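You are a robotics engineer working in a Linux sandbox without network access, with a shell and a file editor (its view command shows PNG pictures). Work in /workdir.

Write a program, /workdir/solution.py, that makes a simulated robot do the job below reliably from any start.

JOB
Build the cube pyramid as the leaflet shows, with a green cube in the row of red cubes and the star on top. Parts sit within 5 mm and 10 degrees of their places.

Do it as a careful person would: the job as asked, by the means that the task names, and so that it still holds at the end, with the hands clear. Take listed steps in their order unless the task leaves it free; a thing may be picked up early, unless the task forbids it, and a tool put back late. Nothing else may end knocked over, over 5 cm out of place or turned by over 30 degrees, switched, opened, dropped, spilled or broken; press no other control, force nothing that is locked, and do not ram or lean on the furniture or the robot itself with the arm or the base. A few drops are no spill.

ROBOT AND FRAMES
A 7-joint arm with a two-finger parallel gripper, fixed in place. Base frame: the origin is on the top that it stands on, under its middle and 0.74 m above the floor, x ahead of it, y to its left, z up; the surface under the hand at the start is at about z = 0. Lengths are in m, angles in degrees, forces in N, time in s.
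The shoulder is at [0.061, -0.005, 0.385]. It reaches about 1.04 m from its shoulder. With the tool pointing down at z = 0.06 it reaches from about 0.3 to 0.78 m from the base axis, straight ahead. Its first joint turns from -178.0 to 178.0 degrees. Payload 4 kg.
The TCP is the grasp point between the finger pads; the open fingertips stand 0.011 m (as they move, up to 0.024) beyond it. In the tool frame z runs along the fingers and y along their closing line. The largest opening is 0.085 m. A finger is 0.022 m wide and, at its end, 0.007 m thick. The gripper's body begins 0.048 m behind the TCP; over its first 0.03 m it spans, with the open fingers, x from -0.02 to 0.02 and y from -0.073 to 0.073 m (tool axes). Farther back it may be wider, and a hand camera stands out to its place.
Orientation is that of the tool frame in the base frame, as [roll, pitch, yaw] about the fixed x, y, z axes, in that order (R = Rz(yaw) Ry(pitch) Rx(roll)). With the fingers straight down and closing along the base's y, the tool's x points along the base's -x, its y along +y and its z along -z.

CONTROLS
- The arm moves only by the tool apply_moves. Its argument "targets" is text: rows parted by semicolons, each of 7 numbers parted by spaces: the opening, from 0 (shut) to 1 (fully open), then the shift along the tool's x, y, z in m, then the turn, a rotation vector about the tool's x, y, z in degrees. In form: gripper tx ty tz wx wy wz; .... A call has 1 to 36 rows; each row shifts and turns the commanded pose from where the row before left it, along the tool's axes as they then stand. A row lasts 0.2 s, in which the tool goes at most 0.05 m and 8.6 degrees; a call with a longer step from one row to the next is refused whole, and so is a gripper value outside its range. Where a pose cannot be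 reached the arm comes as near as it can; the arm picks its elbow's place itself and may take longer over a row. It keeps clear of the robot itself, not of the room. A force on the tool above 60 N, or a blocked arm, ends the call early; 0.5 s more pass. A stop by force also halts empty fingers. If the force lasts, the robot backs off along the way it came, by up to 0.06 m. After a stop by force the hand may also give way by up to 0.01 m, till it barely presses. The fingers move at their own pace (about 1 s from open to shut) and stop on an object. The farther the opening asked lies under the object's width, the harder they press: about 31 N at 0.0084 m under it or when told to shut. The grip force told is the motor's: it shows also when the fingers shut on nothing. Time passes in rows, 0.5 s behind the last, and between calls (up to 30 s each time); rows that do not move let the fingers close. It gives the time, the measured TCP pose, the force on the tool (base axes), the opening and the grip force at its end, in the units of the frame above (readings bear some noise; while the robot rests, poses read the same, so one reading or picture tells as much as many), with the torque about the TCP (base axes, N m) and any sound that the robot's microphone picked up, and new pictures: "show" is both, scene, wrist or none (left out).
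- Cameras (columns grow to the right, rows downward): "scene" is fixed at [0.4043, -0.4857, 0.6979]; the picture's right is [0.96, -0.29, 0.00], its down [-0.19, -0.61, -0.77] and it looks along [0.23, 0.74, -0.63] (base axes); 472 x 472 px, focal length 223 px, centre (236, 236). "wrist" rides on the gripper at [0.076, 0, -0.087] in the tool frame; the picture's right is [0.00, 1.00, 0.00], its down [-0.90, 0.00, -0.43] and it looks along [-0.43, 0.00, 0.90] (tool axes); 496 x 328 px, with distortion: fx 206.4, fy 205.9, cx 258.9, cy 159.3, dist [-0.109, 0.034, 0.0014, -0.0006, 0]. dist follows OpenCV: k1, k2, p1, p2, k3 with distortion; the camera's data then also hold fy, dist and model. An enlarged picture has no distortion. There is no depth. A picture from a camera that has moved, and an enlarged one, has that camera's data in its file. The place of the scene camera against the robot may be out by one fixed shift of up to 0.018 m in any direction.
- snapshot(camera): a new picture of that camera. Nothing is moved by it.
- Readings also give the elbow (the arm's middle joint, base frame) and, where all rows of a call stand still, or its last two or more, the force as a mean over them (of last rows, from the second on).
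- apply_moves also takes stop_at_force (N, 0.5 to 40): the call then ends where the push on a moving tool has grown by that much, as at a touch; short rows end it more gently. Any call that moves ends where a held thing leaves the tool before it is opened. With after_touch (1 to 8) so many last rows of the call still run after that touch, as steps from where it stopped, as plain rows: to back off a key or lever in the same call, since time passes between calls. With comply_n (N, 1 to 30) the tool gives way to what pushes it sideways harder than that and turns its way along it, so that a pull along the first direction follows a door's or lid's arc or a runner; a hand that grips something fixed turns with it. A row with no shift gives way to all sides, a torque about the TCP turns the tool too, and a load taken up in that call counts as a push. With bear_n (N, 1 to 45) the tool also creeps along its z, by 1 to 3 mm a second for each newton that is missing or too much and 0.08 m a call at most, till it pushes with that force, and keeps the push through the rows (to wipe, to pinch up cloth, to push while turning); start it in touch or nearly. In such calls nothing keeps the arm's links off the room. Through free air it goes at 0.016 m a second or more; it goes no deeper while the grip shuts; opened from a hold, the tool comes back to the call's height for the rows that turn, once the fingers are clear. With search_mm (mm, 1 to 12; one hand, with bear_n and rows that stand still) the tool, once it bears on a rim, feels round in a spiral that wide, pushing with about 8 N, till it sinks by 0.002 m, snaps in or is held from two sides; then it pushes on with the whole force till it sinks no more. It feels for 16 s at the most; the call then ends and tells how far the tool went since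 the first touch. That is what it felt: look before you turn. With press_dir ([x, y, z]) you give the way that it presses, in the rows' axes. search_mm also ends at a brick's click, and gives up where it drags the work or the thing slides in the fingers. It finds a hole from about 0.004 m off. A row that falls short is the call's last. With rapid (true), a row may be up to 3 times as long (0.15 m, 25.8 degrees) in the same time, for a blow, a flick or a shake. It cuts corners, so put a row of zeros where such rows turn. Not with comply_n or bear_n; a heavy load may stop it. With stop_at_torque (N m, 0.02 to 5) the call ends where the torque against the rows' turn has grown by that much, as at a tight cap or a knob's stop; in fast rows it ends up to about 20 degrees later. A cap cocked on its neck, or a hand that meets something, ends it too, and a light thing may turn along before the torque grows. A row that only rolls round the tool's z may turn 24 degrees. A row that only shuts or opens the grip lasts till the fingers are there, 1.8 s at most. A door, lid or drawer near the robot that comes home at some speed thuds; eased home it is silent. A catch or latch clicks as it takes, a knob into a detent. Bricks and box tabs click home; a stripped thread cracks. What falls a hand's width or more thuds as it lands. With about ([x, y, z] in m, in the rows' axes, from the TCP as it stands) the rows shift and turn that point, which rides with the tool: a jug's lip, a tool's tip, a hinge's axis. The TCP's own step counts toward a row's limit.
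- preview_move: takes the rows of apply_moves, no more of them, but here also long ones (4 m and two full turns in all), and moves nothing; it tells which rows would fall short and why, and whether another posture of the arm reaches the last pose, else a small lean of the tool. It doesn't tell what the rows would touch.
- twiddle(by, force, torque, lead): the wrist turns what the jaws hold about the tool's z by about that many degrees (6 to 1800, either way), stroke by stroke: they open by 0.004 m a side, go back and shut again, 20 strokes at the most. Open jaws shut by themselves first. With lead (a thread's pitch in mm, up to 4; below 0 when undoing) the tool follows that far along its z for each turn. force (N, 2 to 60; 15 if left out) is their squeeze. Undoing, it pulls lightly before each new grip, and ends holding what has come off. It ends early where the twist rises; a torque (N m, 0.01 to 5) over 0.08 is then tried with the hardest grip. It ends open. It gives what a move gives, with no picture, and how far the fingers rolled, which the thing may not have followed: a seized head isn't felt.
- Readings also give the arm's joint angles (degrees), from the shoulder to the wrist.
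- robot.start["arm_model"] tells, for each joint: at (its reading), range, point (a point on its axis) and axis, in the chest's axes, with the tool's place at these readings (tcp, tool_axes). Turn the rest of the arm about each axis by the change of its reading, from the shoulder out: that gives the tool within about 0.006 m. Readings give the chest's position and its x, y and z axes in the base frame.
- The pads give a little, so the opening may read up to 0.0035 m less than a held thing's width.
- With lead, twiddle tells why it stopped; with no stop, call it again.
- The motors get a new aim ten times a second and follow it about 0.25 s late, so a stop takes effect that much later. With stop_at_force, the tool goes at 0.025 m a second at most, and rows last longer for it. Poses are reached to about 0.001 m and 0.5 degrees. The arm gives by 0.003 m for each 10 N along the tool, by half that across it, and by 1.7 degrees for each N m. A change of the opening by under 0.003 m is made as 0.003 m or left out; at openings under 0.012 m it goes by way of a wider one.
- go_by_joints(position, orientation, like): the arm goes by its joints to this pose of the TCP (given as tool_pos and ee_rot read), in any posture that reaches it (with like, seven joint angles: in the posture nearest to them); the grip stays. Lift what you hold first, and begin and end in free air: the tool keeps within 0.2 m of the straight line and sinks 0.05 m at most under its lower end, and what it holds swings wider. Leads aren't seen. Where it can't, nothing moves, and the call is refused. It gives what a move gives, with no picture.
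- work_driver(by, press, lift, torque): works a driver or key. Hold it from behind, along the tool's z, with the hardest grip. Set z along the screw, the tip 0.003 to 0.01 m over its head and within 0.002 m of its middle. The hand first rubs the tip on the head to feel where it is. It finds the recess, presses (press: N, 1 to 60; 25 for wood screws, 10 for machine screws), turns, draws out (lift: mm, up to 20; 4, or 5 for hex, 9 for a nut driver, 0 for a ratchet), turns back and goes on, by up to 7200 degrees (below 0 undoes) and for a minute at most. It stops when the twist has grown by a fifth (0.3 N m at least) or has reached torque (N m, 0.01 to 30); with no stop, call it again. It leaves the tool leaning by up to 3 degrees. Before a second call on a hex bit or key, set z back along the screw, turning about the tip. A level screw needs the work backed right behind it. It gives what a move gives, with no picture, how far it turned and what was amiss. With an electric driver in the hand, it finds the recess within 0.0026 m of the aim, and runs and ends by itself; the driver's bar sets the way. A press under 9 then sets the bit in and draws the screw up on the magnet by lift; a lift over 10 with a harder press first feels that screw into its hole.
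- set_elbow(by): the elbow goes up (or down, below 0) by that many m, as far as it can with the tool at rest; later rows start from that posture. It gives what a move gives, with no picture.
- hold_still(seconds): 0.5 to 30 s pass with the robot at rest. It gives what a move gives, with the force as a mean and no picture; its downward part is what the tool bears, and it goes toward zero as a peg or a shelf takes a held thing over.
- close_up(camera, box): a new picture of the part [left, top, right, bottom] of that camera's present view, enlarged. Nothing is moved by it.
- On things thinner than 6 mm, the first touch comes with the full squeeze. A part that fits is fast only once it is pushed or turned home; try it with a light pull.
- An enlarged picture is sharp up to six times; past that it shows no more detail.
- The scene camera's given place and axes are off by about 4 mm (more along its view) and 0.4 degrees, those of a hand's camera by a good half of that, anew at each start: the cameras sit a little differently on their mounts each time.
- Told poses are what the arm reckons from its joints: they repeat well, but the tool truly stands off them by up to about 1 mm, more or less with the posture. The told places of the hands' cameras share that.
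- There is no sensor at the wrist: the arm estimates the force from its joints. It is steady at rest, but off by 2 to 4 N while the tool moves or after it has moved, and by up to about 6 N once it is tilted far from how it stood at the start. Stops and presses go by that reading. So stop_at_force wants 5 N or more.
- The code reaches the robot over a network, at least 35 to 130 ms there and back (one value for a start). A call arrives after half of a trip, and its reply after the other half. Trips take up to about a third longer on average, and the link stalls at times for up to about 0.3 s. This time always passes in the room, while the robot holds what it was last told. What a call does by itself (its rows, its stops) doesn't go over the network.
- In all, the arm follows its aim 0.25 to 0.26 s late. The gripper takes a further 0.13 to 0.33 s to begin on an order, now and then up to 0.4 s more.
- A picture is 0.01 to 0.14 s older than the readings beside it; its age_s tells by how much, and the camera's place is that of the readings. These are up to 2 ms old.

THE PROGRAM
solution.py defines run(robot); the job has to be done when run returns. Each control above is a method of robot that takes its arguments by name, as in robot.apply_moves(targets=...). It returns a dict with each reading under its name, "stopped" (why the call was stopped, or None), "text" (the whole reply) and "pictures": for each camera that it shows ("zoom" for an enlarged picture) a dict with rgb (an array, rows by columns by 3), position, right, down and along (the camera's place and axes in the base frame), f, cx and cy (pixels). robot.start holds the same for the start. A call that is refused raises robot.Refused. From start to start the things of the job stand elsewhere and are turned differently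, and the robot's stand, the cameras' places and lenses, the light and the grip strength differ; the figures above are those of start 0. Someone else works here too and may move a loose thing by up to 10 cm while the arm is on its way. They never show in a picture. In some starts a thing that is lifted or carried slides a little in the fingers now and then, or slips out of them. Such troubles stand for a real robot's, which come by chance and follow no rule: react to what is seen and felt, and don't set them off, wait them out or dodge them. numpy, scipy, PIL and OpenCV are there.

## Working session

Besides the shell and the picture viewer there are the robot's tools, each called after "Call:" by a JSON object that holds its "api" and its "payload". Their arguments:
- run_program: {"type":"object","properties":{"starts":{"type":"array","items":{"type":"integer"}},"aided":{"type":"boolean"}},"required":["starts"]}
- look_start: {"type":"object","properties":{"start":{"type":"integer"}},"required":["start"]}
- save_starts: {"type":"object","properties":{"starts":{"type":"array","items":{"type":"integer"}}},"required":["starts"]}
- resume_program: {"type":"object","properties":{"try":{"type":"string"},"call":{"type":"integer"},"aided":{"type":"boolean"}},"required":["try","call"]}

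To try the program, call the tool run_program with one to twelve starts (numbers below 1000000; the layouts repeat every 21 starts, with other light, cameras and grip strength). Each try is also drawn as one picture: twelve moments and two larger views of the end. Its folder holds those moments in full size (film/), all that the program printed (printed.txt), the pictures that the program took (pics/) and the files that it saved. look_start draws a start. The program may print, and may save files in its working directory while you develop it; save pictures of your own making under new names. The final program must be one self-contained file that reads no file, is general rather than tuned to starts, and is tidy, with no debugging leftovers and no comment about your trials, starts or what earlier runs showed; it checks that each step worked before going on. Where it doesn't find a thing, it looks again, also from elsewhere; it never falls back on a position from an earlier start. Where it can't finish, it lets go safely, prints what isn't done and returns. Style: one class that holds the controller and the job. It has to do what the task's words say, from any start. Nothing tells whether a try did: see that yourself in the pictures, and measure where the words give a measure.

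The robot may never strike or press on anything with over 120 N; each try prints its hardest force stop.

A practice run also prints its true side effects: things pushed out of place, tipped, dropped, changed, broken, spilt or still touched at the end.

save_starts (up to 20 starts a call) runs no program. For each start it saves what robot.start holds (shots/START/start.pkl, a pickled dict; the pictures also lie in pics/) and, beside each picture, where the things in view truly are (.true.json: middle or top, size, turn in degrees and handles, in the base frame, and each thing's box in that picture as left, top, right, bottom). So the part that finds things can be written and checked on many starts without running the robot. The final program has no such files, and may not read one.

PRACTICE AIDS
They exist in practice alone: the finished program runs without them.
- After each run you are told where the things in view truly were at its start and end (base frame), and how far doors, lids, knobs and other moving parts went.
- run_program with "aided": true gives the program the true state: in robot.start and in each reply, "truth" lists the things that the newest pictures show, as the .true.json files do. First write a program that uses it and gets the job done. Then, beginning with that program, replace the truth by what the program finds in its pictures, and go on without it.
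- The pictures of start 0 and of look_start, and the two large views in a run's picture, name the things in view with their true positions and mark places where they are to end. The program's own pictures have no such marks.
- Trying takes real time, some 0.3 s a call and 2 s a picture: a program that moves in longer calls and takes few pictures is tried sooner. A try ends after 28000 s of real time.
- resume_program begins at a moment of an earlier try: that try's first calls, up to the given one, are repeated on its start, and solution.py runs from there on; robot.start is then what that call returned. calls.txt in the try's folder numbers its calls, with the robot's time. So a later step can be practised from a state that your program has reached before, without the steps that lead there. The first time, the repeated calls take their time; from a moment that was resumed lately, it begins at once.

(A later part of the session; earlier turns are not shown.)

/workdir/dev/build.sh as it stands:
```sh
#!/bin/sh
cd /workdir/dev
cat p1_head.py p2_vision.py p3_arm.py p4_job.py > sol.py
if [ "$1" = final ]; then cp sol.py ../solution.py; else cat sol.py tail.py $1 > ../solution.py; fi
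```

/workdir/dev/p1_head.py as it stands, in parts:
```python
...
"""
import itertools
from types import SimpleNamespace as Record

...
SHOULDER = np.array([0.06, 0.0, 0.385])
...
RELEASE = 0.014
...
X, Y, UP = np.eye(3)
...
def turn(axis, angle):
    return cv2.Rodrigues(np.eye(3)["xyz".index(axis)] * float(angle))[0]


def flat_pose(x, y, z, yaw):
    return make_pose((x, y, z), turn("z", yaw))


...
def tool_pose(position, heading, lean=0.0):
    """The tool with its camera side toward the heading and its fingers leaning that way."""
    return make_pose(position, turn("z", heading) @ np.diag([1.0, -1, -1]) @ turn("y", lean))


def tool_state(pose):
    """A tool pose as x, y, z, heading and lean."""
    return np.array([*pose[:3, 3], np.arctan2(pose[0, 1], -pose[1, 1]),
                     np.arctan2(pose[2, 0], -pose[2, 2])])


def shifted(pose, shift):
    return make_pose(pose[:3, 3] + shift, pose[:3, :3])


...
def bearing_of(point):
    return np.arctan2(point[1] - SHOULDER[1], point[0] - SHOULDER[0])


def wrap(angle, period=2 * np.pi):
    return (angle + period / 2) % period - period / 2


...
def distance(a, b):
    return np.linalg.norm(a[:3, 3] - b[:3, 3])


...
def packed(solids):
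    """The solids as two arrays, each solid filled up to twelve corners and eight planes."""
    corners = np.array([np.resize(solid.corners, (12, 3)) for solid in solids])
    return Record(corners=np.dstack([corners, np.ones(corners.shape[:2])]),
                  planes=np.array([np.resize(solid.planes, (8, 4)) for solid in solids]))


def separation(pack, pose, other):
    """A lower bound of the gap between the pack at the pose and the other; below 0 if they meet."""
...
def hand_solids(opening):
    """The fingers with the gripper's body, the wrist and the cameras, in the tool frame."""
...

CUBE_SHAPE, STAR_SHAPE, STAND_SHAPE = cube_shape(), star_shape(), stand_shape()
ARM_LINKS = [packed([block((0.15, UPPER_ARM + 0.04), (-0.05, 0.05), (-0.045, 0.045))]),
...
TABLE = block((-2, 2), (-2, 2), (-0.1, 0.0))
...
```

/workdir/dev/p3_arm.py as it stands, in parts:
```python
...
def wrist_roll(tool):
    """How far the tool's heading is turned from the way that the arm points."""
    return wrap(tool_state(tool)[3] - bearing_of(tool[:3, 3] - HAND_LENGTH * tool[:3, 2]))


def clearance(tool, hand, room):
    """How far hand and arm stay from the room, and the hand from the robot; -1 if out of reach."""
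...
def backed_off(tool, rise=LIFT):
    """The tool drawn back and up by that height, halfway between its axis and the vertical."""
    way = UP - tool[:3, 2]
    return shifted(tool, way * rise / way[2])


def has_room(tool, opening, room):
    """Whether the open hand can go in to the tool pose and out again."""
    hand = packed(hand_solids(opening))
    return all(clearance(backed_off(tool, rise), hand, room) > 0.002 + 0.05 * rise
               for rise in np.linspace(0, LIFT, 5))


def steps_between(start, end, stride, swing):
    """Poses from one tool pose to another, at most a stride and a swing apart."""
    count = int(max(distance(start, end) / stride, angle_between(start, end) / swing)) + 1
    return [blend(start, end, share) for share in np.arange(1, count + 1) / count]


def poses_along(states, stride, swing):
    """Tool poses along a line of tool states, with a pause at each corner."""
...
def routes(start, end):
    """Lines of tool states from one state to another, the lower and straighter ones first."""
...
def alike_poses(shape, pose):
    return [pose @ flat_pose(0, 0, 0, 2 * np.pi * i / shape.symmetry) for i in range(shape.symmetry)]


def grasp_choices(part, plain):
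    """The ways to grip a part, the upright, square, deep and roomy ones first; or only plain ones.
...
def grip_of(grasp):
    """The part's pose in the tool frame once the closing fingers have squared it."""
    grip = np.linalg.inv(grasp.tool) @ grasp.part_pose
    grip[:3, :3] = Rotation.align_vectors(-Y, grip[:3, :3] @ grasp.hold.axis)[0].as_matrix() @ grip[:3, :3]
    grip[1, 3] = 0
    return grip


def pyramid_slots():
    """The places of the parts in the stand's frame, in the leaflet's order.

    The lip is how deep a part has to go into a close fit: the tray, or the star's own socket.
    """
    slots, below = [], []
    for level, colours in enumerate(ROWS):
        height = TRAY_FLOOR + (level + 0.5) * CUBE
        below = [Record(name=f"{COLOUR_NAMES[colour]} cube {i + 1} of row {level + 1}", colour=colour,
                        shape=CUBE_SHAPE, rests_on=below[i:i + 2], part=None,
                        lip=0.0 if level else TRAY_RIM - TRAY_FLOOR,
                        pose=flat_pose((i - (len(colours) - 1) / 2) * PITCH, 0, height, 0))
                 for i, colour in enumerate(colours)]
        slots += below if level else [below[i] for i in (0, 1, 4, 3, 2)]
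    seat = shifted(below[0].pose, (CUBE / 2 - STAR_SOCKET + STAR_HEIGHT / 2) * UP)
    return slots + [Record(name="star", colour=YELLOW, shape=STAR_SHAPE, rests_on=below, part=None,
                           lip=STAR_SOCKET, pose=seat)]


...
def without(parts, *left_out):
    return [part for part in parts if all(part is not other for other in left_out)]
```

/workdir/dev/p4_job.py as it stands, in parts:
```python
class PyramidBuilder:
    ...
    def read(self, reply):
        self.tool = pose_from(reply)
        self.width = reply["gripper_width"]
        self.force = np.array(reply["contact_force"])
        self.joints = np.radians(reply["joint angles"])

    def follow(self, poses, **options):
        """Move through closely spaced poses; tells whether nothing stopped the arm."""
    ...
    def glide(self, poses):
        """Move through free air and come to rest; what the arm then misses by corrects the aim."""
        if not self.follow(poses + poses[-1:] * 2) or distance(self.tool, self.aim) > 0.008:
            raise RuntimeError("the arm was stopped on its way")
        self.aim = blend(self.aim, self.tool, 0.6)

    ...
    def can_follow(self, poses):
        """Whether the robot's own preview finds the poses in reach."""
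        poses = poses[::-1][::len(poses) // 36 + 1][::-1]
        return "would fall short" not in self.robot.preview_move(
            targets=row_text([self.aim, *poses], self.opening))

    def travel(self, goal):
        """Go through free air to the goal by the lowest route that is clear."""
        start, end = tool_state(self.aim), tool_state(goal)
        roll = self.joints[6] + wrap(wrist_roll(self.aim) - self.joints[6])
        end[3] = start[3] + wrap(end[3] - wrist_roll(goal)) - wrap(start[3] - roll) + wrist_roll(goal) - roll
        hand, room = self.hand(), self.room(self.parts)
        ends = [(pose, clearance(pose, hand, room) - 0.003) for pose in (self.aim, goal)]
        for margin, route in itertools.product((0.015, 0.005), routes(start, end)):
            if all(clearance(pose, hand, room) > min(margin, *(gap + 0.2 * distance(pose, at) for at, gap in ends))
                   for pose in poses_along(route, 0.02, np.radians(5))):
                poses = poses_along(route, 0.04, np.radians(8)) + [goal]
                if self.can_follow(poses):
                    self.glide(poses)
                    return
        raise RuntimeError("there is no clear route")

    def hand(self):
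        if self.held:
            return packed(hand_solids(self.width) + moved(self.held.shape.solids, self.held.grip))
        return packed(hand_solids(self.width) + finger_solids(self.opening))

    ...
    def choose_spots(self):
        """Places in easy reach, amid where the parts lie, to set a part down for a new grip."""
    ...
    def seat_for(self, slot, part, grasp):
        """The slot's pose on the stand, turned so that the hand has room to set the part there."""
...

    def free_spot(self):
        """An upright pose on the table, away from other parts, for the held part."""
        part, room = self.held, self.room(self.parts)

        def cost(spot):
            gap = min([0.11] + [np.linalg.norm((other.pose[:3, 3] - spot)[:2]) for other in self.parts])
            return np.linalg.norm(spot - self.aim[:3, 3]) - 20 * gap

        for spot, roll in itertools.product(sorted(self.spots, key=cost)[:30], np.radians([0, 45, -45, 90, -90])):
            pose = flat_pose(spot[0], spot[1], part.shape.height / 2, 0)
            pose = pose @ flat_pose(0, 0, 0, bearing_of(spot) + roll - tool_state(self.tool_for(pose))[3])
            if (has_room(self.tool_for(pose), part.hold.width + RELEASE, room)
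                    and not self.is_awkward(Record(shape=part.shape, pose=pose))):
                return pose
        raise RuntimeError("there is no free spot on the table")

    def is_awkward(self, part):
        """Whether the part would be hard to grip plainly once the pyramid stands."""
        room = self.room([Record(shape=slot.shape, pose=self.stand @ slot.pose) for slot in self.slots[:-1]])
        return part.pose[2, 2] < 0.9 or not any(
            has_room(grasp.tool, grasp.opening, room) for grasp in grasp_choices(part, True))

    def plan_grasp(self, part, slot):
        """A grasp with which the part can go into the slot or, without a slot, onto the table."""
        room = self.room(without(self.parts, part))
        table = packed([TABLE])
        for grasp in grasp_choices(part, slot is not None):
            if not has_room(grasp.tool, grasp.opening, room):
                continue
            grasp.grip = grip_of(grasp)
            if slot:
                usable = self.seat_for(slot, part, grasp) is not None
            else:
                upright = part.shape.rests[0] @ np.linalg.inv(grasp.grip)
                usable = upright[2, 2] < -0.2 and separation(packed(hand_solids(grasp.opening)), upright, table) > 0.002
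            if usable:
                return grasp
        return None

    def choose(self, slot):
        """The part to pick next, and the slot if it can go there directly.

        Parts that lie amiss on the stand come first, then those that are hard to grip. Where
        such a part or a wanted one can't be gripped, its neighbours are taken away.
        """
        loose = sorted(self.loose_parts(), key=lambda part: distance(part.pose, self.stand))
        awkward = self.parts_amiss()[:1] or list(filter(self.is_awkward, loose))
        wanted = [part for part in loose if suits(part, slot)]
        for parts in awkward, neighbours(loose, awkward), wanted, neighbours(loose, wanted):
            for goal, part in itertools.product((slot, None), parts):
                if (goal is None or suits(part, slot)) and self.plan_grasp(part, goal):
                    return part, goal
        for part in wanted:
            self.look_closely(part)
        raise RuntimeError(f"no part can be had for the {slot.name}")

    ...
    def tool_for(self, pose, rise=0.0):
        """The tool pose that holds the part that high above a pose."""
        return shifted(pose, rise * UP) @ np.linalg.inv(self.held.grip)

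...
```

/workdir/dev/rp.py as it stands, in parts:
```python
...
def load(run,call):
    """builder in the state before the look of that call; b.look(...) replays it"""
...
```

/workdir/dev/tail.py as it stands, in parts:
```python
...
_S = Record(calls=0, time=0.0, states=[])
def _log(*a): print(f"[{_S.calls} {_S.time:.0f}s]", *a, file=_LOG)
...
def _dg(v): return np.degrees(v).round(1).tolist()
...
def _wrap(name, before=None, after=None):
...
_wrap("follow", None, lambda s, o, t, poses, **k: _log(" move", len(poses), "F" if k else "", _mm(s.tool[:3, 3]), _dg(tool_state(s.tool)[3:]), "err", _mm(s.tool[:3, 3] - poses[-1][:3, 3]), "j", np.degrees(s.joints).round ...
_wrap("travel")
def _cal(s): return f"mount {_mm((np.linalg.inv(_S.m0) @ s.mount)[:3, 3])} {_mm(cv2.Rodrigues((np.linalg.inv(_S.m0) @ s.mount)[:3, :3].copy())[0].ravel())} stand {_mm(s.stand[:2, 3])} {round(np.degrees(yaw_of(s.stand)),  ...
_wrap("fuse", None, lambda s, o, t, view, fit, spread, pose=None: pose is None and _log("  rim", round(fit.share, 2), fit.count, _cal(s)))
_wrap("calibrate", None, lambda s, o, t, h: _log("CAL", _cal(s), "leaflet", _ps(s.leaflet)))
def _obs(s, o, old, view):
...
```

View /workdir/dev/a.png

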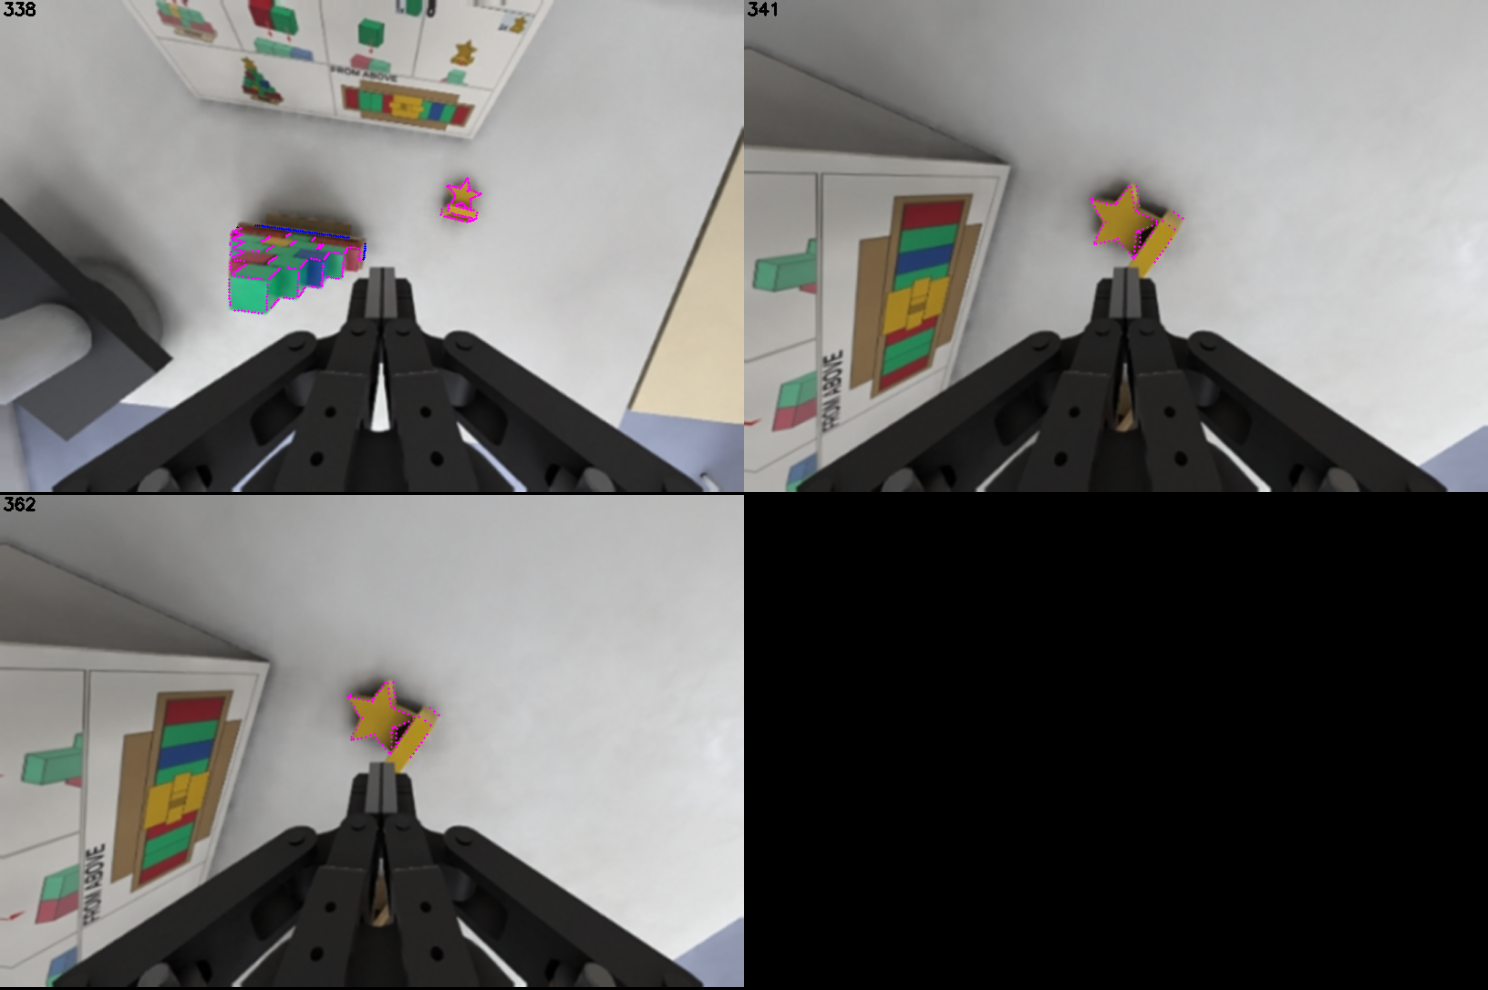

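```bash
cd /workdir/dev; python3 - <<'E'
s=open('p1_head.py').read()
s=s.replace("import itertools\n","import functools\nimport itertools\n")
s=s.replace('''CUBE_SHAPE, STAR_SHAPE, STAND_SHAPE =''','''@functools.cache
def hand_pack(opening):
    return packed(hand_solids(opening))


CUBE_SHAPE, STAR_SHAPE, STAND_SHAPE =''')
open('p1_head.py','w').write(s)

s=open('p3_arm.py').read()
s=s.replace('''    hand = packed(hand_solids(opening))
    return all(clearance(backed_off(tool, rise), hand, room) >''','''    return all(clearance(backed_off(tool, rise), hand_pack(opening), room) >''')
s=s.replace('''def pyramid_slots():''','''def can_rest(rest, grasp):
    """Whether the hand stays level and off the table with the gripped part in a resting pose."""
    tool = rest @ np.linalg.inv(grasp.grip)
    return (tool[2, 2] < -0.2 and abs(tool[2, 1]) < 0.15
            and separation(hand_pack(grasp.hold.width + RELEASE), tool, packed([TABLE])) > 0.003)


def pyramid_slots():''')
open('p3_arm.py','w').write(s)

s=open('p4_job.py').read()
old=s[s.index('    def free_spot(self):'):s.index('    def is_awkward')]
new='''    def free_spot(self):
        """A pose on the table, away from other parts, from which the held part is easy to take.

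        It is upright if the grip allows; otherwise the part is laid down to be righted next.
        """
        part, room = self.held, self.room(self.parts)

        def cost(spot):
            gap = min([0.11] + [np.linalg.norm((other.pose[:3, 3] - spot)[:2]) for other in self.parts])
            return np.linalg.norm(spot - self.aim[:3, 3]) - 20 * gap

        spots = sorted(self.spots, key=cost)[:60]
        rests = [pose for rest in part.shape.rests for pose in alike_poses(part.shape, rest) if can_rest(pose, part)]
        for rest, roll, spot in itertools.product(rests, np.radians([0, 45, -45, 90, -90]), spots):
            yaw = bearing_of(spot) + roll - tool_state(self.tool_for(rest))[3]
            placed = Record(shape=part.shape, pose=flat_pose(*spot, yaw) @ rest)
            if has_room(self.tool_for(placed.pose), part.hold.width + RELEASE, room) and (
                    not self.is_awkward(placed) if rest[2, 2] > 0.9 else self.righting_grasp(placed)):
                return placed.pose
        raise RuntimeError("there is no free spot on the table")

'''
s=s.replace(old,new)
old=s[s.index('    def plan_grasp(self, part, slot):'):s.index('    def choose(self, slot):')]
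new='''    def grasps(self, part, plain):
        """The grasps of a part for which the hand has room, the best first."""
        room = self.room(without(self.parts, part))
        for grasp in grasp_choices(part, plain):
            if has_room(grasp.tool, grasp.opening, room):
                grasp.grip = grip_of(grasp)
                yield grasp

    def righting_grasp(self, part):
        """A grasp with which the part can be stood upright on the table, if there is one."""
        return next((grasp for grasp in self.grasps(part, False) if can_rest(part.shape.rests[0], grasp)), None)

    def plan_grasp(self, part, slot):
        """A grasp with which the part can go into the slot or, without a slot, onto the table."""
        if slot is None:
            return self.righting_grasp(part) or next(self.grasps(part, False), None)
        return next((grasp for grasp in self.grasps(part, True)
                     if self.seat_for(slot, part, grasp) is not None), None)

'''
s=s.replace(old,new)
old=s[s.index('    def travel(self, goal):'):s.index('    def hand(self):')]
new='''    def route_to(self, goal):
        """The poses of the lowest route to the goal that is clear and in reach, if there is one."""
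        start, end = tool_state(self.aim), tool_state(goal)
        roll = self.joints[6] + wrap(wrist_roll(self.aim) - self.joints[6])
        end[3] = start[3] + wrap(end[3] - wrist_roll(goal)) - wrap(start[3] - roll) + wrist_roll(goal) - roll
        hand, room = self.hand(), self.room(self.parts)
        ends = [(pose, clearance(pose, hand, room) - 0.003) for pose in (self.aim, goal)]
        for margin, route in itertools.product((0.015, 0.005), routes(start, end)):
            if all(clearance(pose, hand, room) > min(margin, *(gap + 0.2 * distance(pose, at) for at, gap in ends))
                   for pose in poses_along(route, 0.02, np.radians(5))):
                poses = poses_along(route, 0.04, np.radians(8)) + [goal]
                if self.can_follow(poses):
                    return poses
        return None

    def unwind(self):
        """Rise above everything and go by the joints to a plain posture, with the elbow up."""
        self.follow(steps_between(self.aim, shifted(self.aim, (0.38 - self.aim[2, 3]) * UP), 0.025, 1))
        self.aim = self.tool
        if self.tool[2, 3] < 0.33:
            raise RuntimeError("the hand cannot rise")
        bearing = bearing_of((self.tool if self.stand is None else self.stand)[:3, 3])
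        home = tool_pose(SHOULDER + 0.4 * turn("z", bearing) @ X, bearing)
        self.read(self.robot.go_by_joints(
            position=home[:3, 3].tolist(), like=[np.degrees(bearing), 20, 0, 85, 0, 75, 0],
            orientation=Rotation.from_matrix(home[:3, :3]).as_euler("xyz", True).tolist()))
        self.aim = self.tool

    def travel(self, goal):
        """Go through free air to the goal; a flipped wrist or a dead end calls for a new posture."""
        flipped = self.joints[5] < 0 and abs(self.joints[4]) > 1.3
        poses = None if flipped else self.route_to(goal)
        if poses is None:
            self.unwind()
            poses = self.route_to(goal)
        if poses is None:
            raise RuntimeError("there is no clear route")
        self.glide(poses)

'''
s=s.replace(old,new)
open('p4_job.py','w').write(s)
s=open('tail.py').read()
s=s.replace('''_wrap("travel")\n''','''_wrap("travel")
_wrap("unwind", lambda s: _log("UNWIND", _dg(s.joints)), lambda s, o, t: _log("  unwound", _dg(s.joints), _S.last.get("text", "")[:200].replace("\\n", " ")))
''')
open('tail.py','w').write(s)
E
./build.sh; cat > t36.py <<'E'
from rp import *
import time
b=load('018_start2',362); b.choose_spots(); print(len(b.spots))
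star=[p for p in b.parts if p.shape is STAR_SHAPE][0]
def chain(b,star,verbose=False):
    steps=[]
    for i in range(4):
        t=time.time()
        if b.plan_grasp(star,b.slots[-1]): return steps+['ok']
        g=b.plan_grasp(star,None)
        if g is None: return steps+['NOGRASP']
        b.parts=without(b.parts,star); b.held=star; star.grip=g.grip; star.hold=g.hold; b.aim=b.tool=backed_off(g.tool); b.width=g.hold.width
        try: pose=b.free_spot()
        except RuntimeError: b.held=None; b.parts.append(star); return steps+[f'NOSPOT lean {np.degrees(tool_state(g.tool)[4]):.0f}']
        tl=b.tool_for(pose)
        steps.append(f"pick roll {np.degrees(wrist_roll(g.tool)):.0f} lean {np.degrees(tool_state(g.tool)[4]):.0f} w {g.hold.width*1e3:.0f} -> {pose[:2,3].round(2)} up {pose[2,2]:.1f} roll {np.degrees(wrist_roll(tl)):.0f} lean {np.degrees(tool_state(tl)[4]):.0f} {time.time()-t:.1f}s")
        star.pose=pose; b.held=None; b.parts.append(star)
    return steps+['LOOP']
print(chain(b,star))
for rest in (1,2):
  for yaw in range(0,360,45):
    star.pose=flat_pose(.64,-.206,0,np.radians(yaw))@STAR_SHAPE.rests[rest]
    print(rest,yaw,chain(b,star))
E
python3 t36.py
```

```text
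7
['pick roll 58 lean 0 w 53 -> [ 0.57 -0.22] up -0.3 roll 46 lean 5 22.5s', 'pick roll 35 lean -30 w 53 -> [ 0.61 -0.22] up 1.0 roll 77 lean 77 0.1s', 'ok']
1 0 ['pick roll -57 lean -30 w 53 -> [ 0.66 -0.24] up 1.0 roll 73 lean 77 0.1s', 'ok']
1 45 ['pick roll -25 lean 0 w 53 -> [ 0.57 -0.22] up -0.3 roll 44 lean 0 18.1s', 'pick roll 35 lean -30 w 53 -> [ 0.61 -0.22] up 1.0 roll 77 lean 77 0.1s', 'ok']
1 90 ['pick roll 19 lean 0 w 53 -> [ 0.57 -0.22] up -0.3 roll 44 lean 0 14.2s', 'pick roll 35 lean -30 w 53 -> [ 0.61 -0.22] up 1.0 roll 77 lean 77 0.1s', 'ok']
1 135 ['pick roll 64 lean 0 w 53 -> [ 0.57 -0.22] up -0.3 roll 44 lean 0 13.9s', 'pick roll 35 lean -30 w 53 -> [ 0.61 -0.22] up 1.0 roll 77 lean 77 0.1s', 'ok']
1 180 ['pick roll 106 lean -30 w 53 -> [ 0.63 -0.2 ] up 1.0 roll 77 lean 77 1.2s', 'ok']
1 225 ['pick roll -42 lean 50 w 53 -> [ 0.61 -0.18] up 1.0 roll -65 lean -57 0.1s', 'ok']
1 270 ['pick roll 42 lean 50 w 53 -> [ 0.57 -0.22] up 1.0 roll -64 lean -57 0.2s', 'ok']
1 315 ['pick roll -99 lean -30 w 53 -> [ 0.61 -0.22] up 1.0 roll 77 lean 77 0.1s', 'ok']
2 0 ['pick roll 18 lean -10 w 12 -> [ 0.64 -0.22] up 1.0 roll 74 lean 73 0.1s', 'ok']
2 45 ['pick roll 60 lean -10 w 12 -> [ 0.64 -0.22] up 1.0 roll 74 lean 73 0.1s', 'ok']
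2 90 ['pick roll 104 lean -10 w 12 -> [ 0.63 -0.2 ] up 1.0 roll 75 lean 73 0.1s', 'ok']
2 135 ['pick roll -34 lean 30 w 12 -> [ 0.61 -0.18] up 1.0 roll -66 lean -53 0.1s', 'ok']
2 180 ['pick roll 26 lean 30 w 12 -> [ 0.61 -0.22] up 1.0 roll -66 lean -53 0.1s', 'ok']
2 225 ['pick roll -110 lean -10 w 12 -> [ 0.64 -0.22] up 1.0 roll 74 lean 73 0.2s', 'ok']
2 270 ['pick roll -65 lean -10 w 12 -> [ 0.64 -0.22] up 1.0 roll 74 lean 73 0.2s', 'ok']
2 315 ['pick roll -23 lean -10 w 12 -> [ 0.64 -0.22] up 1.0 roll 74 lean 73 0.1s', 'ok']
```

Call:
{"api": "run_program", "payload": {"starts": [2,13,34]}}

```text
start 2: the program ran to its end; ended at 506 s after 370 calls; force stops 0; side effects: none; picture: runs/019_start2/film.png
truly, at the start (base frame, m): cube middle [0.287, 0.266, 0.018], turned -177.0 degrees; cube middle [0.24, 0.065, 0.018], turned 73.0 degrees; cube middle [0.395, -0.198, 0.018], turned 29.0 degrees; cube middle [0.632, -0.193, 0.018], turned 123.0 degrees; cube middle [0.507, -0.252, 0.018], turned 56.0 degrees; cube middle [0.48, -0.013, 0.018], turned -18.0 degrees; cube middle [0.497, -0.154, 0.018], turned 136.0 degrees; cube middle [0.341, -0.15, 0.018], turned 112.0 degrees; cube middle [0.47, -0.359, 0.018], turned 168.0 degrees; cube middle [0.258, -0.248, 0.018], turned 67.0 degrees; cube middle [0.24, -0.032, 0.018], turned 70.0 degrees; cube middle [0.413, 0.007, 0.018], turned 143.0 degrees; cube middle [0.772, -0.345, 0.018], turned -63.0 degrees; cube middle [0.54, -0.073, 0.018], turned 94.0 degrees; cube middle [0.283, 0.131, 0.018], turned -140.0 degrees; star topper middle [0.671, -0.249, 0.032], turned -124.0 degrees
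truly, at the end (base frame, m): cube middle [0.423, -0.141, 0.054], turned 45.0 degrees; cube middle [0.368, -0.087, 0.054], turned 45.0 degrees; cube middle [0.356, -0.073, 0.09], turned -45.0 degrees; cube middle [0.448, -0.166, 0.054], turned 135.0 degrees; cube middle [0.343, -0.061, 0.054], turned 45.0 degrees; cube middle [0.409, -0.126, 0.09], turned -45.0 degrees; cube middle [0.382, -0.099, 0.09], turned 45.0 degrees; cube middle [0.396, -0.113, 0.054], turned 45.0 degrees; cube middle [0.409, -0.126, 0.162], turned 135.0 degrees; cube middle [0.369, -0.087, 0.126], turned 46.0 degrees; cube middle [0.396, -0.113, 0.126], turned 45.0 degrees; cube middle [0.422, -0.14, 0.126], turned 135.0 degrees; cube middle [0.383, -0.099, 0.162], turned -45.0 degrees; cube middle [0.436, -0.152, 0.09], turned 45.0 degrees; cube middle [0.396, -0.113, 0.198], turned 136.0 degrees; star topper middle [0.396, -0.112, 0.239], turned 136.0 degrees
The pyramid stands, with the star on top.

start 13: the program ran to its end; ended at 574 s after 401 calls; force stops 0; side effects: none; picture: runs/019_start13/film.png
truly, at the start (base frame, m): cube middle [0.656, 0.571, 0.018], turned 28.0 degrees; cube middle [0.701, 0.346, 0.018], turned -41.0 degrees; cube middle [0.212, 0.03, 0.018], turned -174.0 degrees; cube middle [0.544, 0.197, 0.018], turned 77.0 degrees; cube middle [0.32, 0.44, 0.018], turned -31.0 degrees; cube middle [0.374, 0.512, 0.018], turned 123.0 degrees; cube middle [0.131, 0.28, 0.018], turned -80.0 degrees; cube middle [0.614, 0.326, 0.018], turned -51.0 degrees; cube middle [0.341, 0.166, 0.018], turned -14.0 degrees; cube middle [0.379, -0.099, 0.018], turned 15.0 degrees; cube middle [0.518, 0.294, 0.018], turned -127.0 degrees; cube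 middle [0.505, 0.505, 0.018], turned 175.0 degrees; cube middle [0.313, 0.238, 0.018], turned -166.0 degrees; cube middle [0.833, 0.589, 0.018], turned -26.0 degrees; cube middle [0.633, 0.413, 0.018], turned 72.0 degrees; star topper middle [0.374, 0.36, 0.032], turned 168.0 degrees
truly, at the end (base frame, m): cube middle [0.466, 0.326, 0.162], turned 45.0 degrees; cube middle [0.425, 0.285, 0.054], turned -45.0 degrees; cube middle [0.439, 0.298, 0.162], turned -135.0 degrees; cube middle [0.505, 0.364, 0.054], turned 135.0 degrees; cube middle [0.399, 0.259, 0.054], turned -45.0 degrees; cube middle [0.478, 0.339, 0.126], turned 135.0 degrees; cube middle [0.466, 0.326, 0.09], turned -134.0 degrees; cube middle [0.492, 0.352, 0.09], turned -45.0 degrees; cube middle [0.439, 0.298, 0.09], turned 45.0 degrees; cube middle [0.452, 0.312, 0.198], turned 45.0 degrees; cube middle [0.452, 0.312, 0.054], turned -44.0 degrees; cube middle [0.425, 0.285, 0.126], turned 135.0 degrees; cube middle [0.479, 0.339, 0.054], turned -135.0 degrees; cube middle [0.452, 0.312, 0.126], turned -45.0 degrees; cube middle [0.412, 0.272, 0.09], turned 45.0 degrees; star topper middle [0.453, 0.312, 0.239], turned 45.0 degrees
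Setback: the part does not stay in place.
Setback: the part does not stay in place.
Setback: the part does not stay in place.
The pyramid stands, with the star on top.

start 34: the program ran to its end; ended at 557 s after 394 calls; force stops 0; side effects: none; picture: runs/019_start34/film.png
truly, at the start (base frame, m): cube middle [0.656, 0.571, 0.018], turned 28.0 degrees; cube middle [0.701, 0.346, 0.018], turned -41.0 degrees; cube middle [0.212, 0.03, 0.018], turned -174.0 degrees; cube middle [0.544, 0.197, 0.018], turned 77.0 degrees; cube middle [0.32, 0.44, 0.018], turned -31.0 degrees; cube middle [0.374, 0.512, 0.018], turned 123.0 degrees; cube middle [0.131, 0.28, 0.018], turned -80.0 degrees; cube middle [0.614, 0.326, 0.018], turned -51.0 degrees; cube middle [0.341, 0.166, 0.018], turned -14.0 degrees; cube middle [0.379, -0.099, 0.018], turned 15.0 degrees; cube middle [0.518, 0.294, 0.018], turned -127.0 degrees; cube middle [0.505, 0.505, 0.018], turned 175.0 degrees; cube middle [0.313, 0.238, 0.018], turned -166.0 degrees; cube middle [0.833, 0.589, 0.018], turned -26.0 degrees; cube middle [0.633, 0.413, 0.018], turned 72.0 degrees; star topper middle [0.374, 0.36, 0.032], turned 168.0 degrees
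truly, at the end (base frame, m): cube middle [0.466, 0.324, 0.162], turned 45.0 degrees; cube middle [0.426, 0.285, 0.054], turned -45.0 degrees; cube middle [0.439, 0.298, 0.162], turned -135.0 degrees; cube middle [0.505, 0.364, 0.054], turned 135.0 degrees; cube middle [0.4, 0.259, 0.054], turned -45.0 degrees; cube middle [0.48, 0.338, 0.126], turned 135.0 degrees; cube middle [0.466, 0.326, 0.09], turned -135.0 degrees; cube middle [0.492, 0.352, 0.09], turned -45.0 degrees; cube middle [0.44, 0.298, 0.09], turned -45.0 degrees; cube middle [0.453, 0.311, 0.198], turned 45.0 degrees; cube middle [0.453, 0.313, 0.054], turned -45.0 degrees; cube middle [0.426, 0.286, 0.126], turned 136.0 degrees; cube middle [0.48, 0.339, 0.054], turned -135.0 degrees; cube middle [0.453, 0.312, 0.126], turned 45.0 degrees; cube middle [0.413, 0.272, 0.09], turned 45.0 degrees; star topper middle [0.453, 0.311, 0.239], turned 46.0 degrees
Setback: the part does not stay in place.
Setback: the part does not stay in place.
Setback: the part does not stay in place.
The pyramid stands, with the star on top.
```

```bash
cd /workdir/dev; sed -n 14,60p ../runs/019_start13/log.txt | cut -c1-170; grep -n UNWIND -A1 ../runs/019*/log.txt | cut -c1-200; grep -n "PICK yellow\*" -A12 ../runs/019_start2/log.txt | cut -c1-170; grep -c SLID ../runs/019*/log.txt; grep -B6 "slipped" ../runs/015_start10/log.txt | cut -c1-170
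```

```text
[21 32s] PICK green@[834.4, 588.3, 18.0] yaw 62.2 tilt 0.0 for None
[23 40s]  move 18  [794.5, 540.0, 107.4] [50.3, 64.9] err [0.6, 0.3, -0.4] j [15, 88, -45, 52, 20, -9, 34] w 62.5 f [1.8, -1.1, 1.6]
[25 42s]  move 3  [791.1, 533.9, 106.7] [52.1, 70.0] err [0.3, -0.4, -0.1] j [10, 94, -57, 54, 32, -11, 37] w 62.5 f [1.6, 0.4, 3.8]
[26 46s]  move 20 F [823.9, 578.0, 29.2] [52.2, 70.0] err [-0.3, 0.5, 0.4] j [25, 114, -116, 17, 54, 11, 71] w 62.5 f [2.2, -0.7, 3.7]
[27 48s]  move 1  [823.9, 577.8, 29.4] [52.3, 70.1] err [-0.3, 0.3, 0.6] j [25, 114, -116, 18, 54, 11, 71] w 36.0 f [2.0, -0.4, 4.0]
[28 50s]  move 6  [791.0, 534.0, 107.1] [52.2, 70.0] err [0.2, -0.3, 0.3] j [10, 94, -57, 54, 31, -11, 38] w 36.0 f [2.0, 0.4, 3.8]
[28 50s] SET DOWN
[30 54s]  move 18  [266.1, 354.2, 108.7] [111.5, 70.2] err [0.3, 0.1, 1.3] j [-33, 108, -66, 121, 61, 20, 61] w 36.0 f [0.0, -1.9, 2.7]
[31 54s]   grip [-5.9, 0.0, 17.1] change [0.0, 0.0, 0.0] [0. 0. 0.] share 0.99 34 free [-4.8, -0.1, 19.2] 0.5 
[32 54s]   grip [-4.9, -0.0, 19.2] change [1.0, -0.0, 2.1] [-0.   0.1  0. ] share 1.0 36 free [-4.5, -0.2, 18.6] 1.5 
[33 56s]  move 3  [267.1, 352.6, 107.6] [112.0, 69.6] err [0.4, 0.5, 0.4] j [-33, 108, -67, 121, 60, 21, 62] w 36.0 f [0.0, -1.0, 3.3]
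[34 60s]  move 20 F [246.3, 403.4, 30.0] [111.6, 69.7] err [-0.3, 0.6, 0.8] j [-25, 115, -60, 113, 66, 12, 63] w 36.0 f [0.5, -1.1, 3.3]
[35 61s]  move 1  [246.3, 403.3, 30.0] [111.5, 70.2] err [-0.3, 0.5, 0.8] j [-25, 116, -60, 113, 66, 13, 64] w 50.0 f [-0.3, -1.1, 4.0]
[36 63s]  move 6  [266.3, 352.2, 107.8] [111.5, 70.2] err [-0.4, 0.1, 0.6] j [-33, 108, -66, 121, 60, 20, 63] w 50.0 f [0.9, -0.7, 2.5]
[37 63s]   RELEASED seen [74.5, -225.4, 18.0] -24.1 tilt 0.0 span 0.23 filled 0
[37 63s] PICK red@[543.7, 196.7, 18.0] yaw 76.9 tilt 0.0 for red cube 1 of row 1
[39 71s]  move 34  [543.6, 197.5, 112.3] [-13.1, -0.0] err [-0.1, 0.8, 1.3] j [19, 49, -5, 90, 6, 41, -40] w 56.0 f [0.5, -0.6, 0.0]
[41 72s]  move 3  [543.8, 197.4, 111.4] [-13.6, 0.3] err [0.3, 0.2, 0.4] j [19, 49, -5, 90, 6, 40, -41] w 56.0 f [1.2, -0.1, 0.5]
[42 76s]  move 16 F [544.5, 196.9, 33.2] [-13.6, 0.0] err [1.0, -0.3, 0.2] j [20, 58, -4, 90, 6, 32, -40] w 56.0 f [0.6, 0.2, -0.7]
[43 78s]  move 1  [544.5, 196.9, 33.0] [-13.6, 0.0] err [1.0, -0.3, 0.0] j [20, 58, -4, 90, 6, 32, -40] w 36.0 f [0.3, 0.2, -0.7]
[44 79s]  move 6  [544.3, 197.3, 111.0] [-13.6, 0.0] err [0.8, 0.1, 0.0] j [19, 49, -5, 90, 5, 40, -40] w 36.0 f [0.7, 0.2, 1.0]
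[44 79s] PLACE red cube 1 of row 1
[46 82s]  move 12  [549.1, 322.5, 119.3] [44.6, -0.2] err [0.5, -0.1, -0.7] j [23, 57, -20, 74, 20, 53, -2] w 36.0 f [0.7, -2.0, -0.5]
[47 82s]   grip [-0.6, -0.1, 14.9] change [0.4, -0.1, -0.1] [-0.  0.  0.] share 0.95 37 free [-0.7, -0.3, 14.8] 1.1 
[47 82s]   rim 1.0 73 mount [2.9, 0.4, 2.3] [-1.1, -1.2, -2.2] stand [451.8, 311.4] -135.11
[48 84s]  move 5  [503.3, 362.7, 120.1] [45.1, 0.3] err [0.0, 0.1, 0.2] j [29, 55, -19, 78, 20, 50, -8] w 36.0 f [1.3, -0.1, -0.5]
[49 84s]   grip [-1.0, 0.2, 15.0] change [-0.4, 0.3, 0.2] [ 0. -0.  0.] share 0.95 35 free [-1.0, 0.4, 15.1] 0.2 
[49 84s]   rim 0.97 57 mount [2.7, 0.5, 2.3] [-0.6, -0.7, -2.0] stand [452.1, 311.2] -135.05
[50 87s]  move 9 F [503.1, 362.4, 78.9] [45.1, 0.2] err [-0.2, -0.2, 0.5] j [30, 59, -18, 78, 21, 46, -9] w 36.0 f [0.5, -0.8, -0.8]
[50 87s]   lower ok to 9.5 at [-0.4, -0.4, 9.9] in stand [-71.3, 0.0, 63.9] f [0.5, -0.8, -0.8] [0.29, -0.12, 0.03]
[51 87s]   grip [-0.8, 0.2, 14.9] change [0.2, -0.0, -0.1] [-0.   0.1 -0. ] share 1.0 45 free [-0.9, 0.3, 14.9] 1.5 
[51 87s]   rim 0.82 42 mount [2.6, 0.5, 2.4] [-0.5, -0.4, -1.8] stand [452.0, 311.4] -135.05
[52 88s]  move 3  [503.0, 361.9, 78.3] [45.1, -0.2] err [-0.4, -1.0, -0.1] j [30, 59, -18, 78, 21, 46, -9] w 36.0 f [0.7, 0.2, -1.2]
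[53 90s]  move 3  [503.6, 363.4, 79.1] [45.1, -0.2] err [0.2, 0.5, 0.7] j [30, 59, -18, 78, 21, 47, -9] w 36.0 f [1.0, 0.3, -0.7]
[54 91s] STOPPED stopped in row 4: the force on the tool changed by as much as was asked; the commanded pose now lies on the row's line, as far along as the tool got [2.1
[54 91s]  move 4 F [503.7, 363.6, 75.6] [45.1, -0.2] err [0.2, 0.4, 4.4] j [30, 59, -18, 78, 21, 46, -9] w 36.0 f [2.1, -1.0, -0.4]
[54 91s]   lower JAM to 2.5 at [0.3, 0.7, 6.7] in stand [-72.6, -0.3, 60.7] f [2.1, -1.0, -0.4] [0.15, 0.1, -0.22]
[55 92s]  move 3  [503.9, 363.7, 78.8] [45.1, -0.2] err [0.4, 0.5, 0.4] j [30, 59, -18, 78, 21, 47, -9] w 36.0 f [1.0, -0.9, 0.2]
[56 92s]   grip [-0.8, 0.1, 15.0] change [-0.0, -0.0, 0.0] [-0. -0. -0.] share 1.0 45 free [-0.9, 0.2, 15.0] 1.5 
[56 92s]   rim 0.88 45 mount [2.5, 0.5, 2.4] [-0.6, -0.3, -1.7] stand [452.1, 311.4] -135.05
[57 94s]  move 3  [502.9, 363.4, 78.7] [45.1, -0.2] err [-0.2, 0.0, 0.2] j [30, 59, -18, 78, 21, 47, -9] w 36.0 f [0.9, -0.4, -0.2]
[58 95s]  move 4 F [503.1, 363.5, 75.9] [45.2, -0.1] err [0.1, 0.1, 4.5] j [30, 59, -18, 78, 21, 46, -9] w 36.0 f [-0.8, -1.9, 7.1]
[58 95s]   lower JAM to 2.5 at [-0.0, 0.2, 6.9] in stand [-72.0, -0.8, 60.9] f [-0.8, -1.9, 7.1] [0.22, 0.1, -0.18]
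[59 96s]  move 3  [502.8, 363.3, 78.6] [45.1, -0.2] err [-0.2, -0.1, 0.1] j [30, 59, -18, 78, 21, 47, -9] w 36.0 f [1.0, -0.6, 0.4]
[60 96s]   grip [-0.8, 0.1, 15.0] change [0.0, -0.0, 0.0] [-0. -0. -0.] share 1.0 45 free [-0.9, 0.2, 15.0] 1.5 
[60 96s]   rim 0.85 45 mount [2.5, 0.4, 2.4] [-0.9, -0.2, -1.7] stand [452.1, 311.4] -135.05
[61 98s]  move 3  [503.8, 362.1, 78.6] [44.6, 0.2] err [-0.2, -0.3, 0.1] j [30, 59, -17, 78, 21, 46, -9] w 36.0 f [1.4, -0.3, 0.5]
361:[330 457s] PICK yellow*@[599.5, -283.9, 31.5] yaw 59.4 tilt 0.0 for star
362-[332 462s]  move 18  [598.7, -283.8, 127.3] [59.2, -0.1] err [-0.8, 0.1, -0.7] j [-48, 66, -48, 67, 49, 66, 59] w 32.8 f [0.2, 0.7, 0.3]
363-[334 463s]  move 3  [598.7, -283.8, 127.4] [60.1, -0.2] err [-0.0, 0.1, -0.6] j [-48, 66, -49, 67, 49, 66, 59] w 32.8 f [0.4, 0.8, 0.3]
364-[335 467s]  move 16 F [599.5, -284.1, 49.6] [60.1, -0.2] err [0.8, -0.2, -0.4] j [-47, 72, -44, 68, 51, 59, 58] w 32.8 f [-0.2, -0.1, 0.4]
365-[336 468s]  move 1  [599.3, -284.2, 49.6] [60.1, 0.3] err [0.6, -0.3, -0.4] j [-47, 72, -45, 68, 51, 59, 58] w 12.0 f [0.0, -0.2, 0.1]
366-[337 470s]  move 6  [598.3, -284.0, 127.2] [60.1, 0.3] err [-0.4, -0.1, -0.8] j [-49, 66, -49, 67, 48, 66, 60] w 12.0 f [0.1, 0.8, -0.9]
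367-[337 470s] PLACE star
368-[339 476s]  move 26  [439.1, -70.6, 281.5] [-44.7, -0.2] err [0.7, -0.0, 0.9] j [-38, 24, -37, 108, 17, 55, -51] w 12.0 f [0.2, 0.7, -0.8]
369-[340 476s]   grip [-0.3, 0.0, 18.9] change [-0.3, 0.0, 0.8] [-0.  -0.2 -0. ] share 0.89 66 free [-0.3, 0.0, 19.0] 0.4 
370-[341 478s]  move 5  [396.9, -112.9, 281.5] [-44.1, 0.4] err [0.4, -0.1, 0.1] j [-47, 19, -37, 113, 15, 52, -41] w 12.0 f [0.6, 0.4, -0.5]
371-[342 478s]   grip [-0.3, 0.0, 18.9] change [-0.1, -0.0, 0.0] [0. 0. 0.] share 0.86 64 free [-0.4, -0.0, 19.2] 0.3 
372-[343 479s]  move 3  [397.0, -112.9, 281.4] [-44.1, 0.3] err [0.4, -0.0, 0.0] j [-47, 19, -37, 113, 15, 52, -41] w 12.0 f [0.7, 0.4, -0.5]
373-[344 481s]  move 7 F [396.5, -112.6, 269.4] [-44.1, 0.3] err [-0.3, 0.3, 0.0] j [-46, 20, -36, 114, 16, 50, -42] w 12.0 f [1.1, 0.0, -0.1]
../runs/019_start13/log.txt:0
../runs/019_start2/log.txt:4
../runs/019_start34/log.txt:0
[28 48s] SET DOWN
[30 51s]  move 14  [454.3, 416.8, 140.7] [46.7, 20.1] err [0.4, 0.1, 1.2] j [45, 44, -3, 102, 7, 15, -6] w 53.3 f [0.1, -1.1, 0.0]
[31 51s]   grip [-5.7, 0.0, 29.8] change [0.0, 0.0, 0.0] [0. 0. 0.] share 0.71 78 free [-5.6, 0.2, 30.1] 0.3 
[32 51s]   grip [-5.4, 0.0, 29.9] change [0.4, 0.0, 0.0] [ 0.   0.1 -0. ] share 0.65 72 free [-5.6, 0.1, 30.1] 0.2 
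[33 60s]  move 3  [454.1, 416.3, 139.9] [46.8, 20.2] err [0.4, -0.3, 0.5] j [45, 44, -3, 102, 7, 14, -6] w 53.3 f [-0.1, -0.2, 0.3]
[34 62s] STOPPED stopped in row 5: the held thing left the tool; the commanded pose is now the measured one [1.3, 0.7, 0.0]
[34 62s] TROUBLE in follow the part slipped out of the fingers
```

```bash
cd /workdir/dev; grep -n -B14 -m2 "TROUBLE" ../runs/019_start13/log.txt | cut -c1-170; grep -E "PICK|TROUBLE" ../runs/019_start34/log.txt | cut -c1-120 | grep -B1 TROUBLE; grep -n -B3 -A3 SLID ../runs/019_start2/log.txt | cut -c1-170
```

```text
211-[187 265s]  move 3  [464.5, 323.6, 155.3] [44.8, -0.1] err [0.1, -0.2, 0.2] j [26, 47, -21, 90, 20, 48, -10] w 36.0 f [0.4, 0.4, -0.2]
212-[188 267s]  move 10 F [464.7, 323.8, 107.0] [44.8, -0.1] err [0.2, 0.1, 0.0] j [27, 51, -18, 91, 22, 42, -11] w 36.0 f [0.9, 0.1, 0.5]
213-[188 267s]   lower ok to 3.0 at [0.3, -0.0, 2.9] in stand [-17.5, 0.2, 92.9] f [0.9, 0.1, 0.5] [0.18, -0.03, 0.08]
214-[189 269s]  move 3  [465.3, 324.9, 106.6] [44.8, -0.1] err [-0.1, 0.1, 0.0] j [28, 51, -19, 90, 22, 42, -11] w 36.0 f [0.6, -0.7, -0.3]
215-[190 270s]  move 2 F [465.7, 325.3, 104.1] [44.8, 0.0] err [0.4, 0.4, 1.1] j [28, 52, -18, 90, 22, 42, -11] w 36.0 f [0.2, -0.1, 3.0]
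216-[190 270s]   lower ok to -1.0 at [0.3, 0.5, 0.0] in stand [-19.3, -0.2, 90.0] f [0.2, -0.1, 3.0] [-0.02, -0.27, -0.01]
217-[191 271s]  move 1  [465.7, 325.4, 103.0] [45.3, 0.0] err [0.4, 0.5, -0.0] j [28, 52, -19, 90, 22, 41, -11] w 50.0 f [0.6, -0.5, 0.9]
218-[192 273s]  move 6  [465.7, 324.4, 181.1] [45.3, 0.0] err [0.3, -0.5, 0.1] j [26, 44, -21, 88, 19, 51, -8] w 50.0 f [2.1, 0.6, -0.5]
219-[193 273s]   RELEASED seen [-19.5, -0.3, 90.0] 0.2 tilt 0.0 span 0.19 filled 7
220-[193 273s] PICK green@[341.1, 165.9, 18.0] yaw 74.7 tilt 0.0 for green cube 3 of row 2
221-[195 276s]  move 10  [340.7, 166.4, 111.0] [74.6, -0.1] err [-0.4, 0.5, 0.0] j [17, 38, -18, 129, 38, 18, 7] w 56.0 f [1.1, -0.8, -0.4]
222-[198 280s]  move 16  [341.6, 166.2, 110.9] [-14.0, 0.2] err [1.0, 0.1, -0.1] j [31, 36, 0, 130, 0, 14, -44] w 56.0 f [-0.4, -0.3, 0.2]
223-[201 284s]  move 16  [341.3, 166.4, 110.9] [75.4, -0.3] err [0.3, 0.6, -0.1] j [17, 38, -19, 129, 39, 19, 6] w 56.0 f [1.6, -0.5, -0.4]
224-[204 288s]  move 16  [341.4, 166.3, 110.9] [-14.1, -0.1] err [0.8, 0.4, -0.1] j [30, 36, -1, 130, 1, 14, -45] w 56.0 f [0.8, -1.9, -0.1]
225:[205 288s] TROUBLE in pick the part does not stay in place
226-[205 288s] PICK green@[340.8, 166.0, 18.0] yaw 75.5 tilt 0.0 for green cube 3 of row 2
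227-[207 293s]  move 16  [341.1, 166.3, 111.1] [75.4, -0.1] err [0.3, 0.3, 0.1] j [16, 38, -19, 129, 40, 19, 6] w 56.0 f [0.8, -1.1, -0.6]
228-[210 297s]  move 16  [341.3, 166.2, 110.7] [-14.0, -0.3] err [0.4, 0.1, -0.3] j [30, 36, -1, 129, 1, 15, -46] w 56.0 f [1.1, -0.1, -0.9]
229-[213 301s]  move 16  [341.5, 165.9, 110.9] [75.6, 0.1] err [0.5, -0.1, -0.1] j [16, 38, -19, 129, 40, 18, 6] w 56.0 f [0.1, -0.6, -0.5]
230-[216 305s]  move 16  [341.4, 166.5, 111.4] [-14.3, -0.2] err [0.5, 0.5, 0.4] j [30, 36, -1, 129, 2, 15, -46] w 56.0 f [1.2, 0.3, -0.4]
231:[217 305s] TROUBLE in pick the part does not stay in place
[189 264s] PICK green@[340.7, 165.8, 18.0] yaw 74.8 tilt 0.0 for green cube 3 of row 2
[201 279s] TROUBLE in pick the part does not stay in place
[201 279s] PICK green@[340.0, 166.3, 18.0] yaw 75.5 tilt 0.0 for green cube 3 of row 2
[213 295s] TROUBLE in pick the part does not stay in place
[213 295s] PICK green@[339.9, 166.4, 18.0] yaw 75.6 tilt 0.0 for green cube 3 of row 2
[225 311s] TROUBLE in pick the part does not stay in place
270-[246 343s]  move 6  [359.9, -323.6, 110.7] [-46.7, -0.1] err [0.5, -0.1, -0.3] j [-62, 45, -22, 107, 29, 33, -25] w 36.0 f [1.5, 0.7, -0.5]
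271-[246 343s] PLACE green cube 2 of row 3
272-[248 345s]  move 9  [353.0, -155.1, 192.0] [-44.8, 0.2] err [-0.6, 0.4, 0.4] j [-49, 26, -27, 125, 22, 33, -39] w 36.0 f [1.5, 1.2, -0.5]
273:[249 345s]   grip [0.1, -0.1, 17.7] change [-0.0, -0.1, 3.1] [0.1 1.4 0.1] share 0.95 44 free [0.1, -0.1, 17.7] 0.0 SLID
274-[250 347s]  move 5  [397.8, -114.8, 194.8] [-44.9, -1.4] err [0.0, 0.1, 0.1] j [-39, 29, -27, 119, 20, 38, -46] w 36.0 f [0.2, 1.0, -0.4]
275:[251 347s]   grip [0.0, -0.2, 17.8] change [-0.1, -0.1, 0.1] [-0.   0.2 -0. ] share 0.92 42 free [-0.0, -0.2, 17.9] 0.2 SLID
276-[252 350s]  move 10 F [397.5, -114.6, 146.4] [-44.9, -1.4] err [-0.3, 0.2, -0.4] j [-36, 35, -23, 121, 26, 30, -51] w 36.0 f [0.3, 0.4, -0.3]
277-[252 350s]   lower ok to 3.0 at [-0.3, 0.4, 2.6] in stand [1.7, 0.1, 128.6] f [0.3, 0.4, -0.3] [-0.05, 0.07, -0.15]
278-[253 351s]  move 3  [396.2, -113.7, 146.5] [-44.9, -1.4] err [-0.2, -0.0, 0.2] j [-36, 35, -23, 121, 26, 30, -51] w 36.0 f [0.4, -0.1, -0.5]
--
347-[319 444s]  move 6  [282.6, 130.6, 110.8] [39.6, 0.1] err [-0.6, -0.6, -0.2] j [14, 36, -22, 141, 72, 13, -63] w 36.0 f [0.2, 1.4, -0.4]
348-[319 444s] PLACE green cube 1 of row 5
349-[321 448s]  move 15  [438.3, -70.4, 263.7] [-44.9, 0.1] err [-0.1, 0.2, -0.5] j [-36, 24, -34, 110, 18, 51, -52] w 36.0 f [-0.5, 0.2, -1.0]
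350:[322 448s]   grip [0.7, 0.1, 18.3] change [0.8, 0.1, 3.1] [-0.  -1.4  0. ] share 0.96 41 free [0.7, 0.1, 18.3] 0.0 SLID
351-[323 449s]  move 5  [395.9, -112.2, 267.2] [-44.8, 1.4] err [0.6, 0.0, -0.1] j [-46, 20, -36, 116, 17, 48, -44] w 36.0 f [0.1, 0.1, -1.2]
352:[324 449s]   grip [0.4, 0.0, 18.6] change [-0.3, -0.1, 0.3] [-0.   1.7 -0. ] share 0.92 44 free [0.3, -0.0, 18.6] 0.7 SLID
353-[325 451s]  move 3  [395.6, -112.4, 268.1] [-44.8, -0.2] err [-0.2, 0.5, 0.5] j [-47, 21, -36, 114, 16, 50, -42] w 36.0 f [0.2, 0.0, -1.2]
354-[326 453s]  move 10 F [395.5, -112.5, 219.6] [-44.7, -0.2] err [-0.2, 0.1, 0.2] j [-43, 26, -32, 119, 20, 41, -47] w 36.0 f [0.8, 0.8, 0.2]
355-[326 453s]   lower ok to 3.0 at [-0.3, 0.4, 3.0] in stand [-0.5, 0.1, 201.0] f [0.8, 0.8, 0.2] [-0.1, 0.19, -0.1]
```

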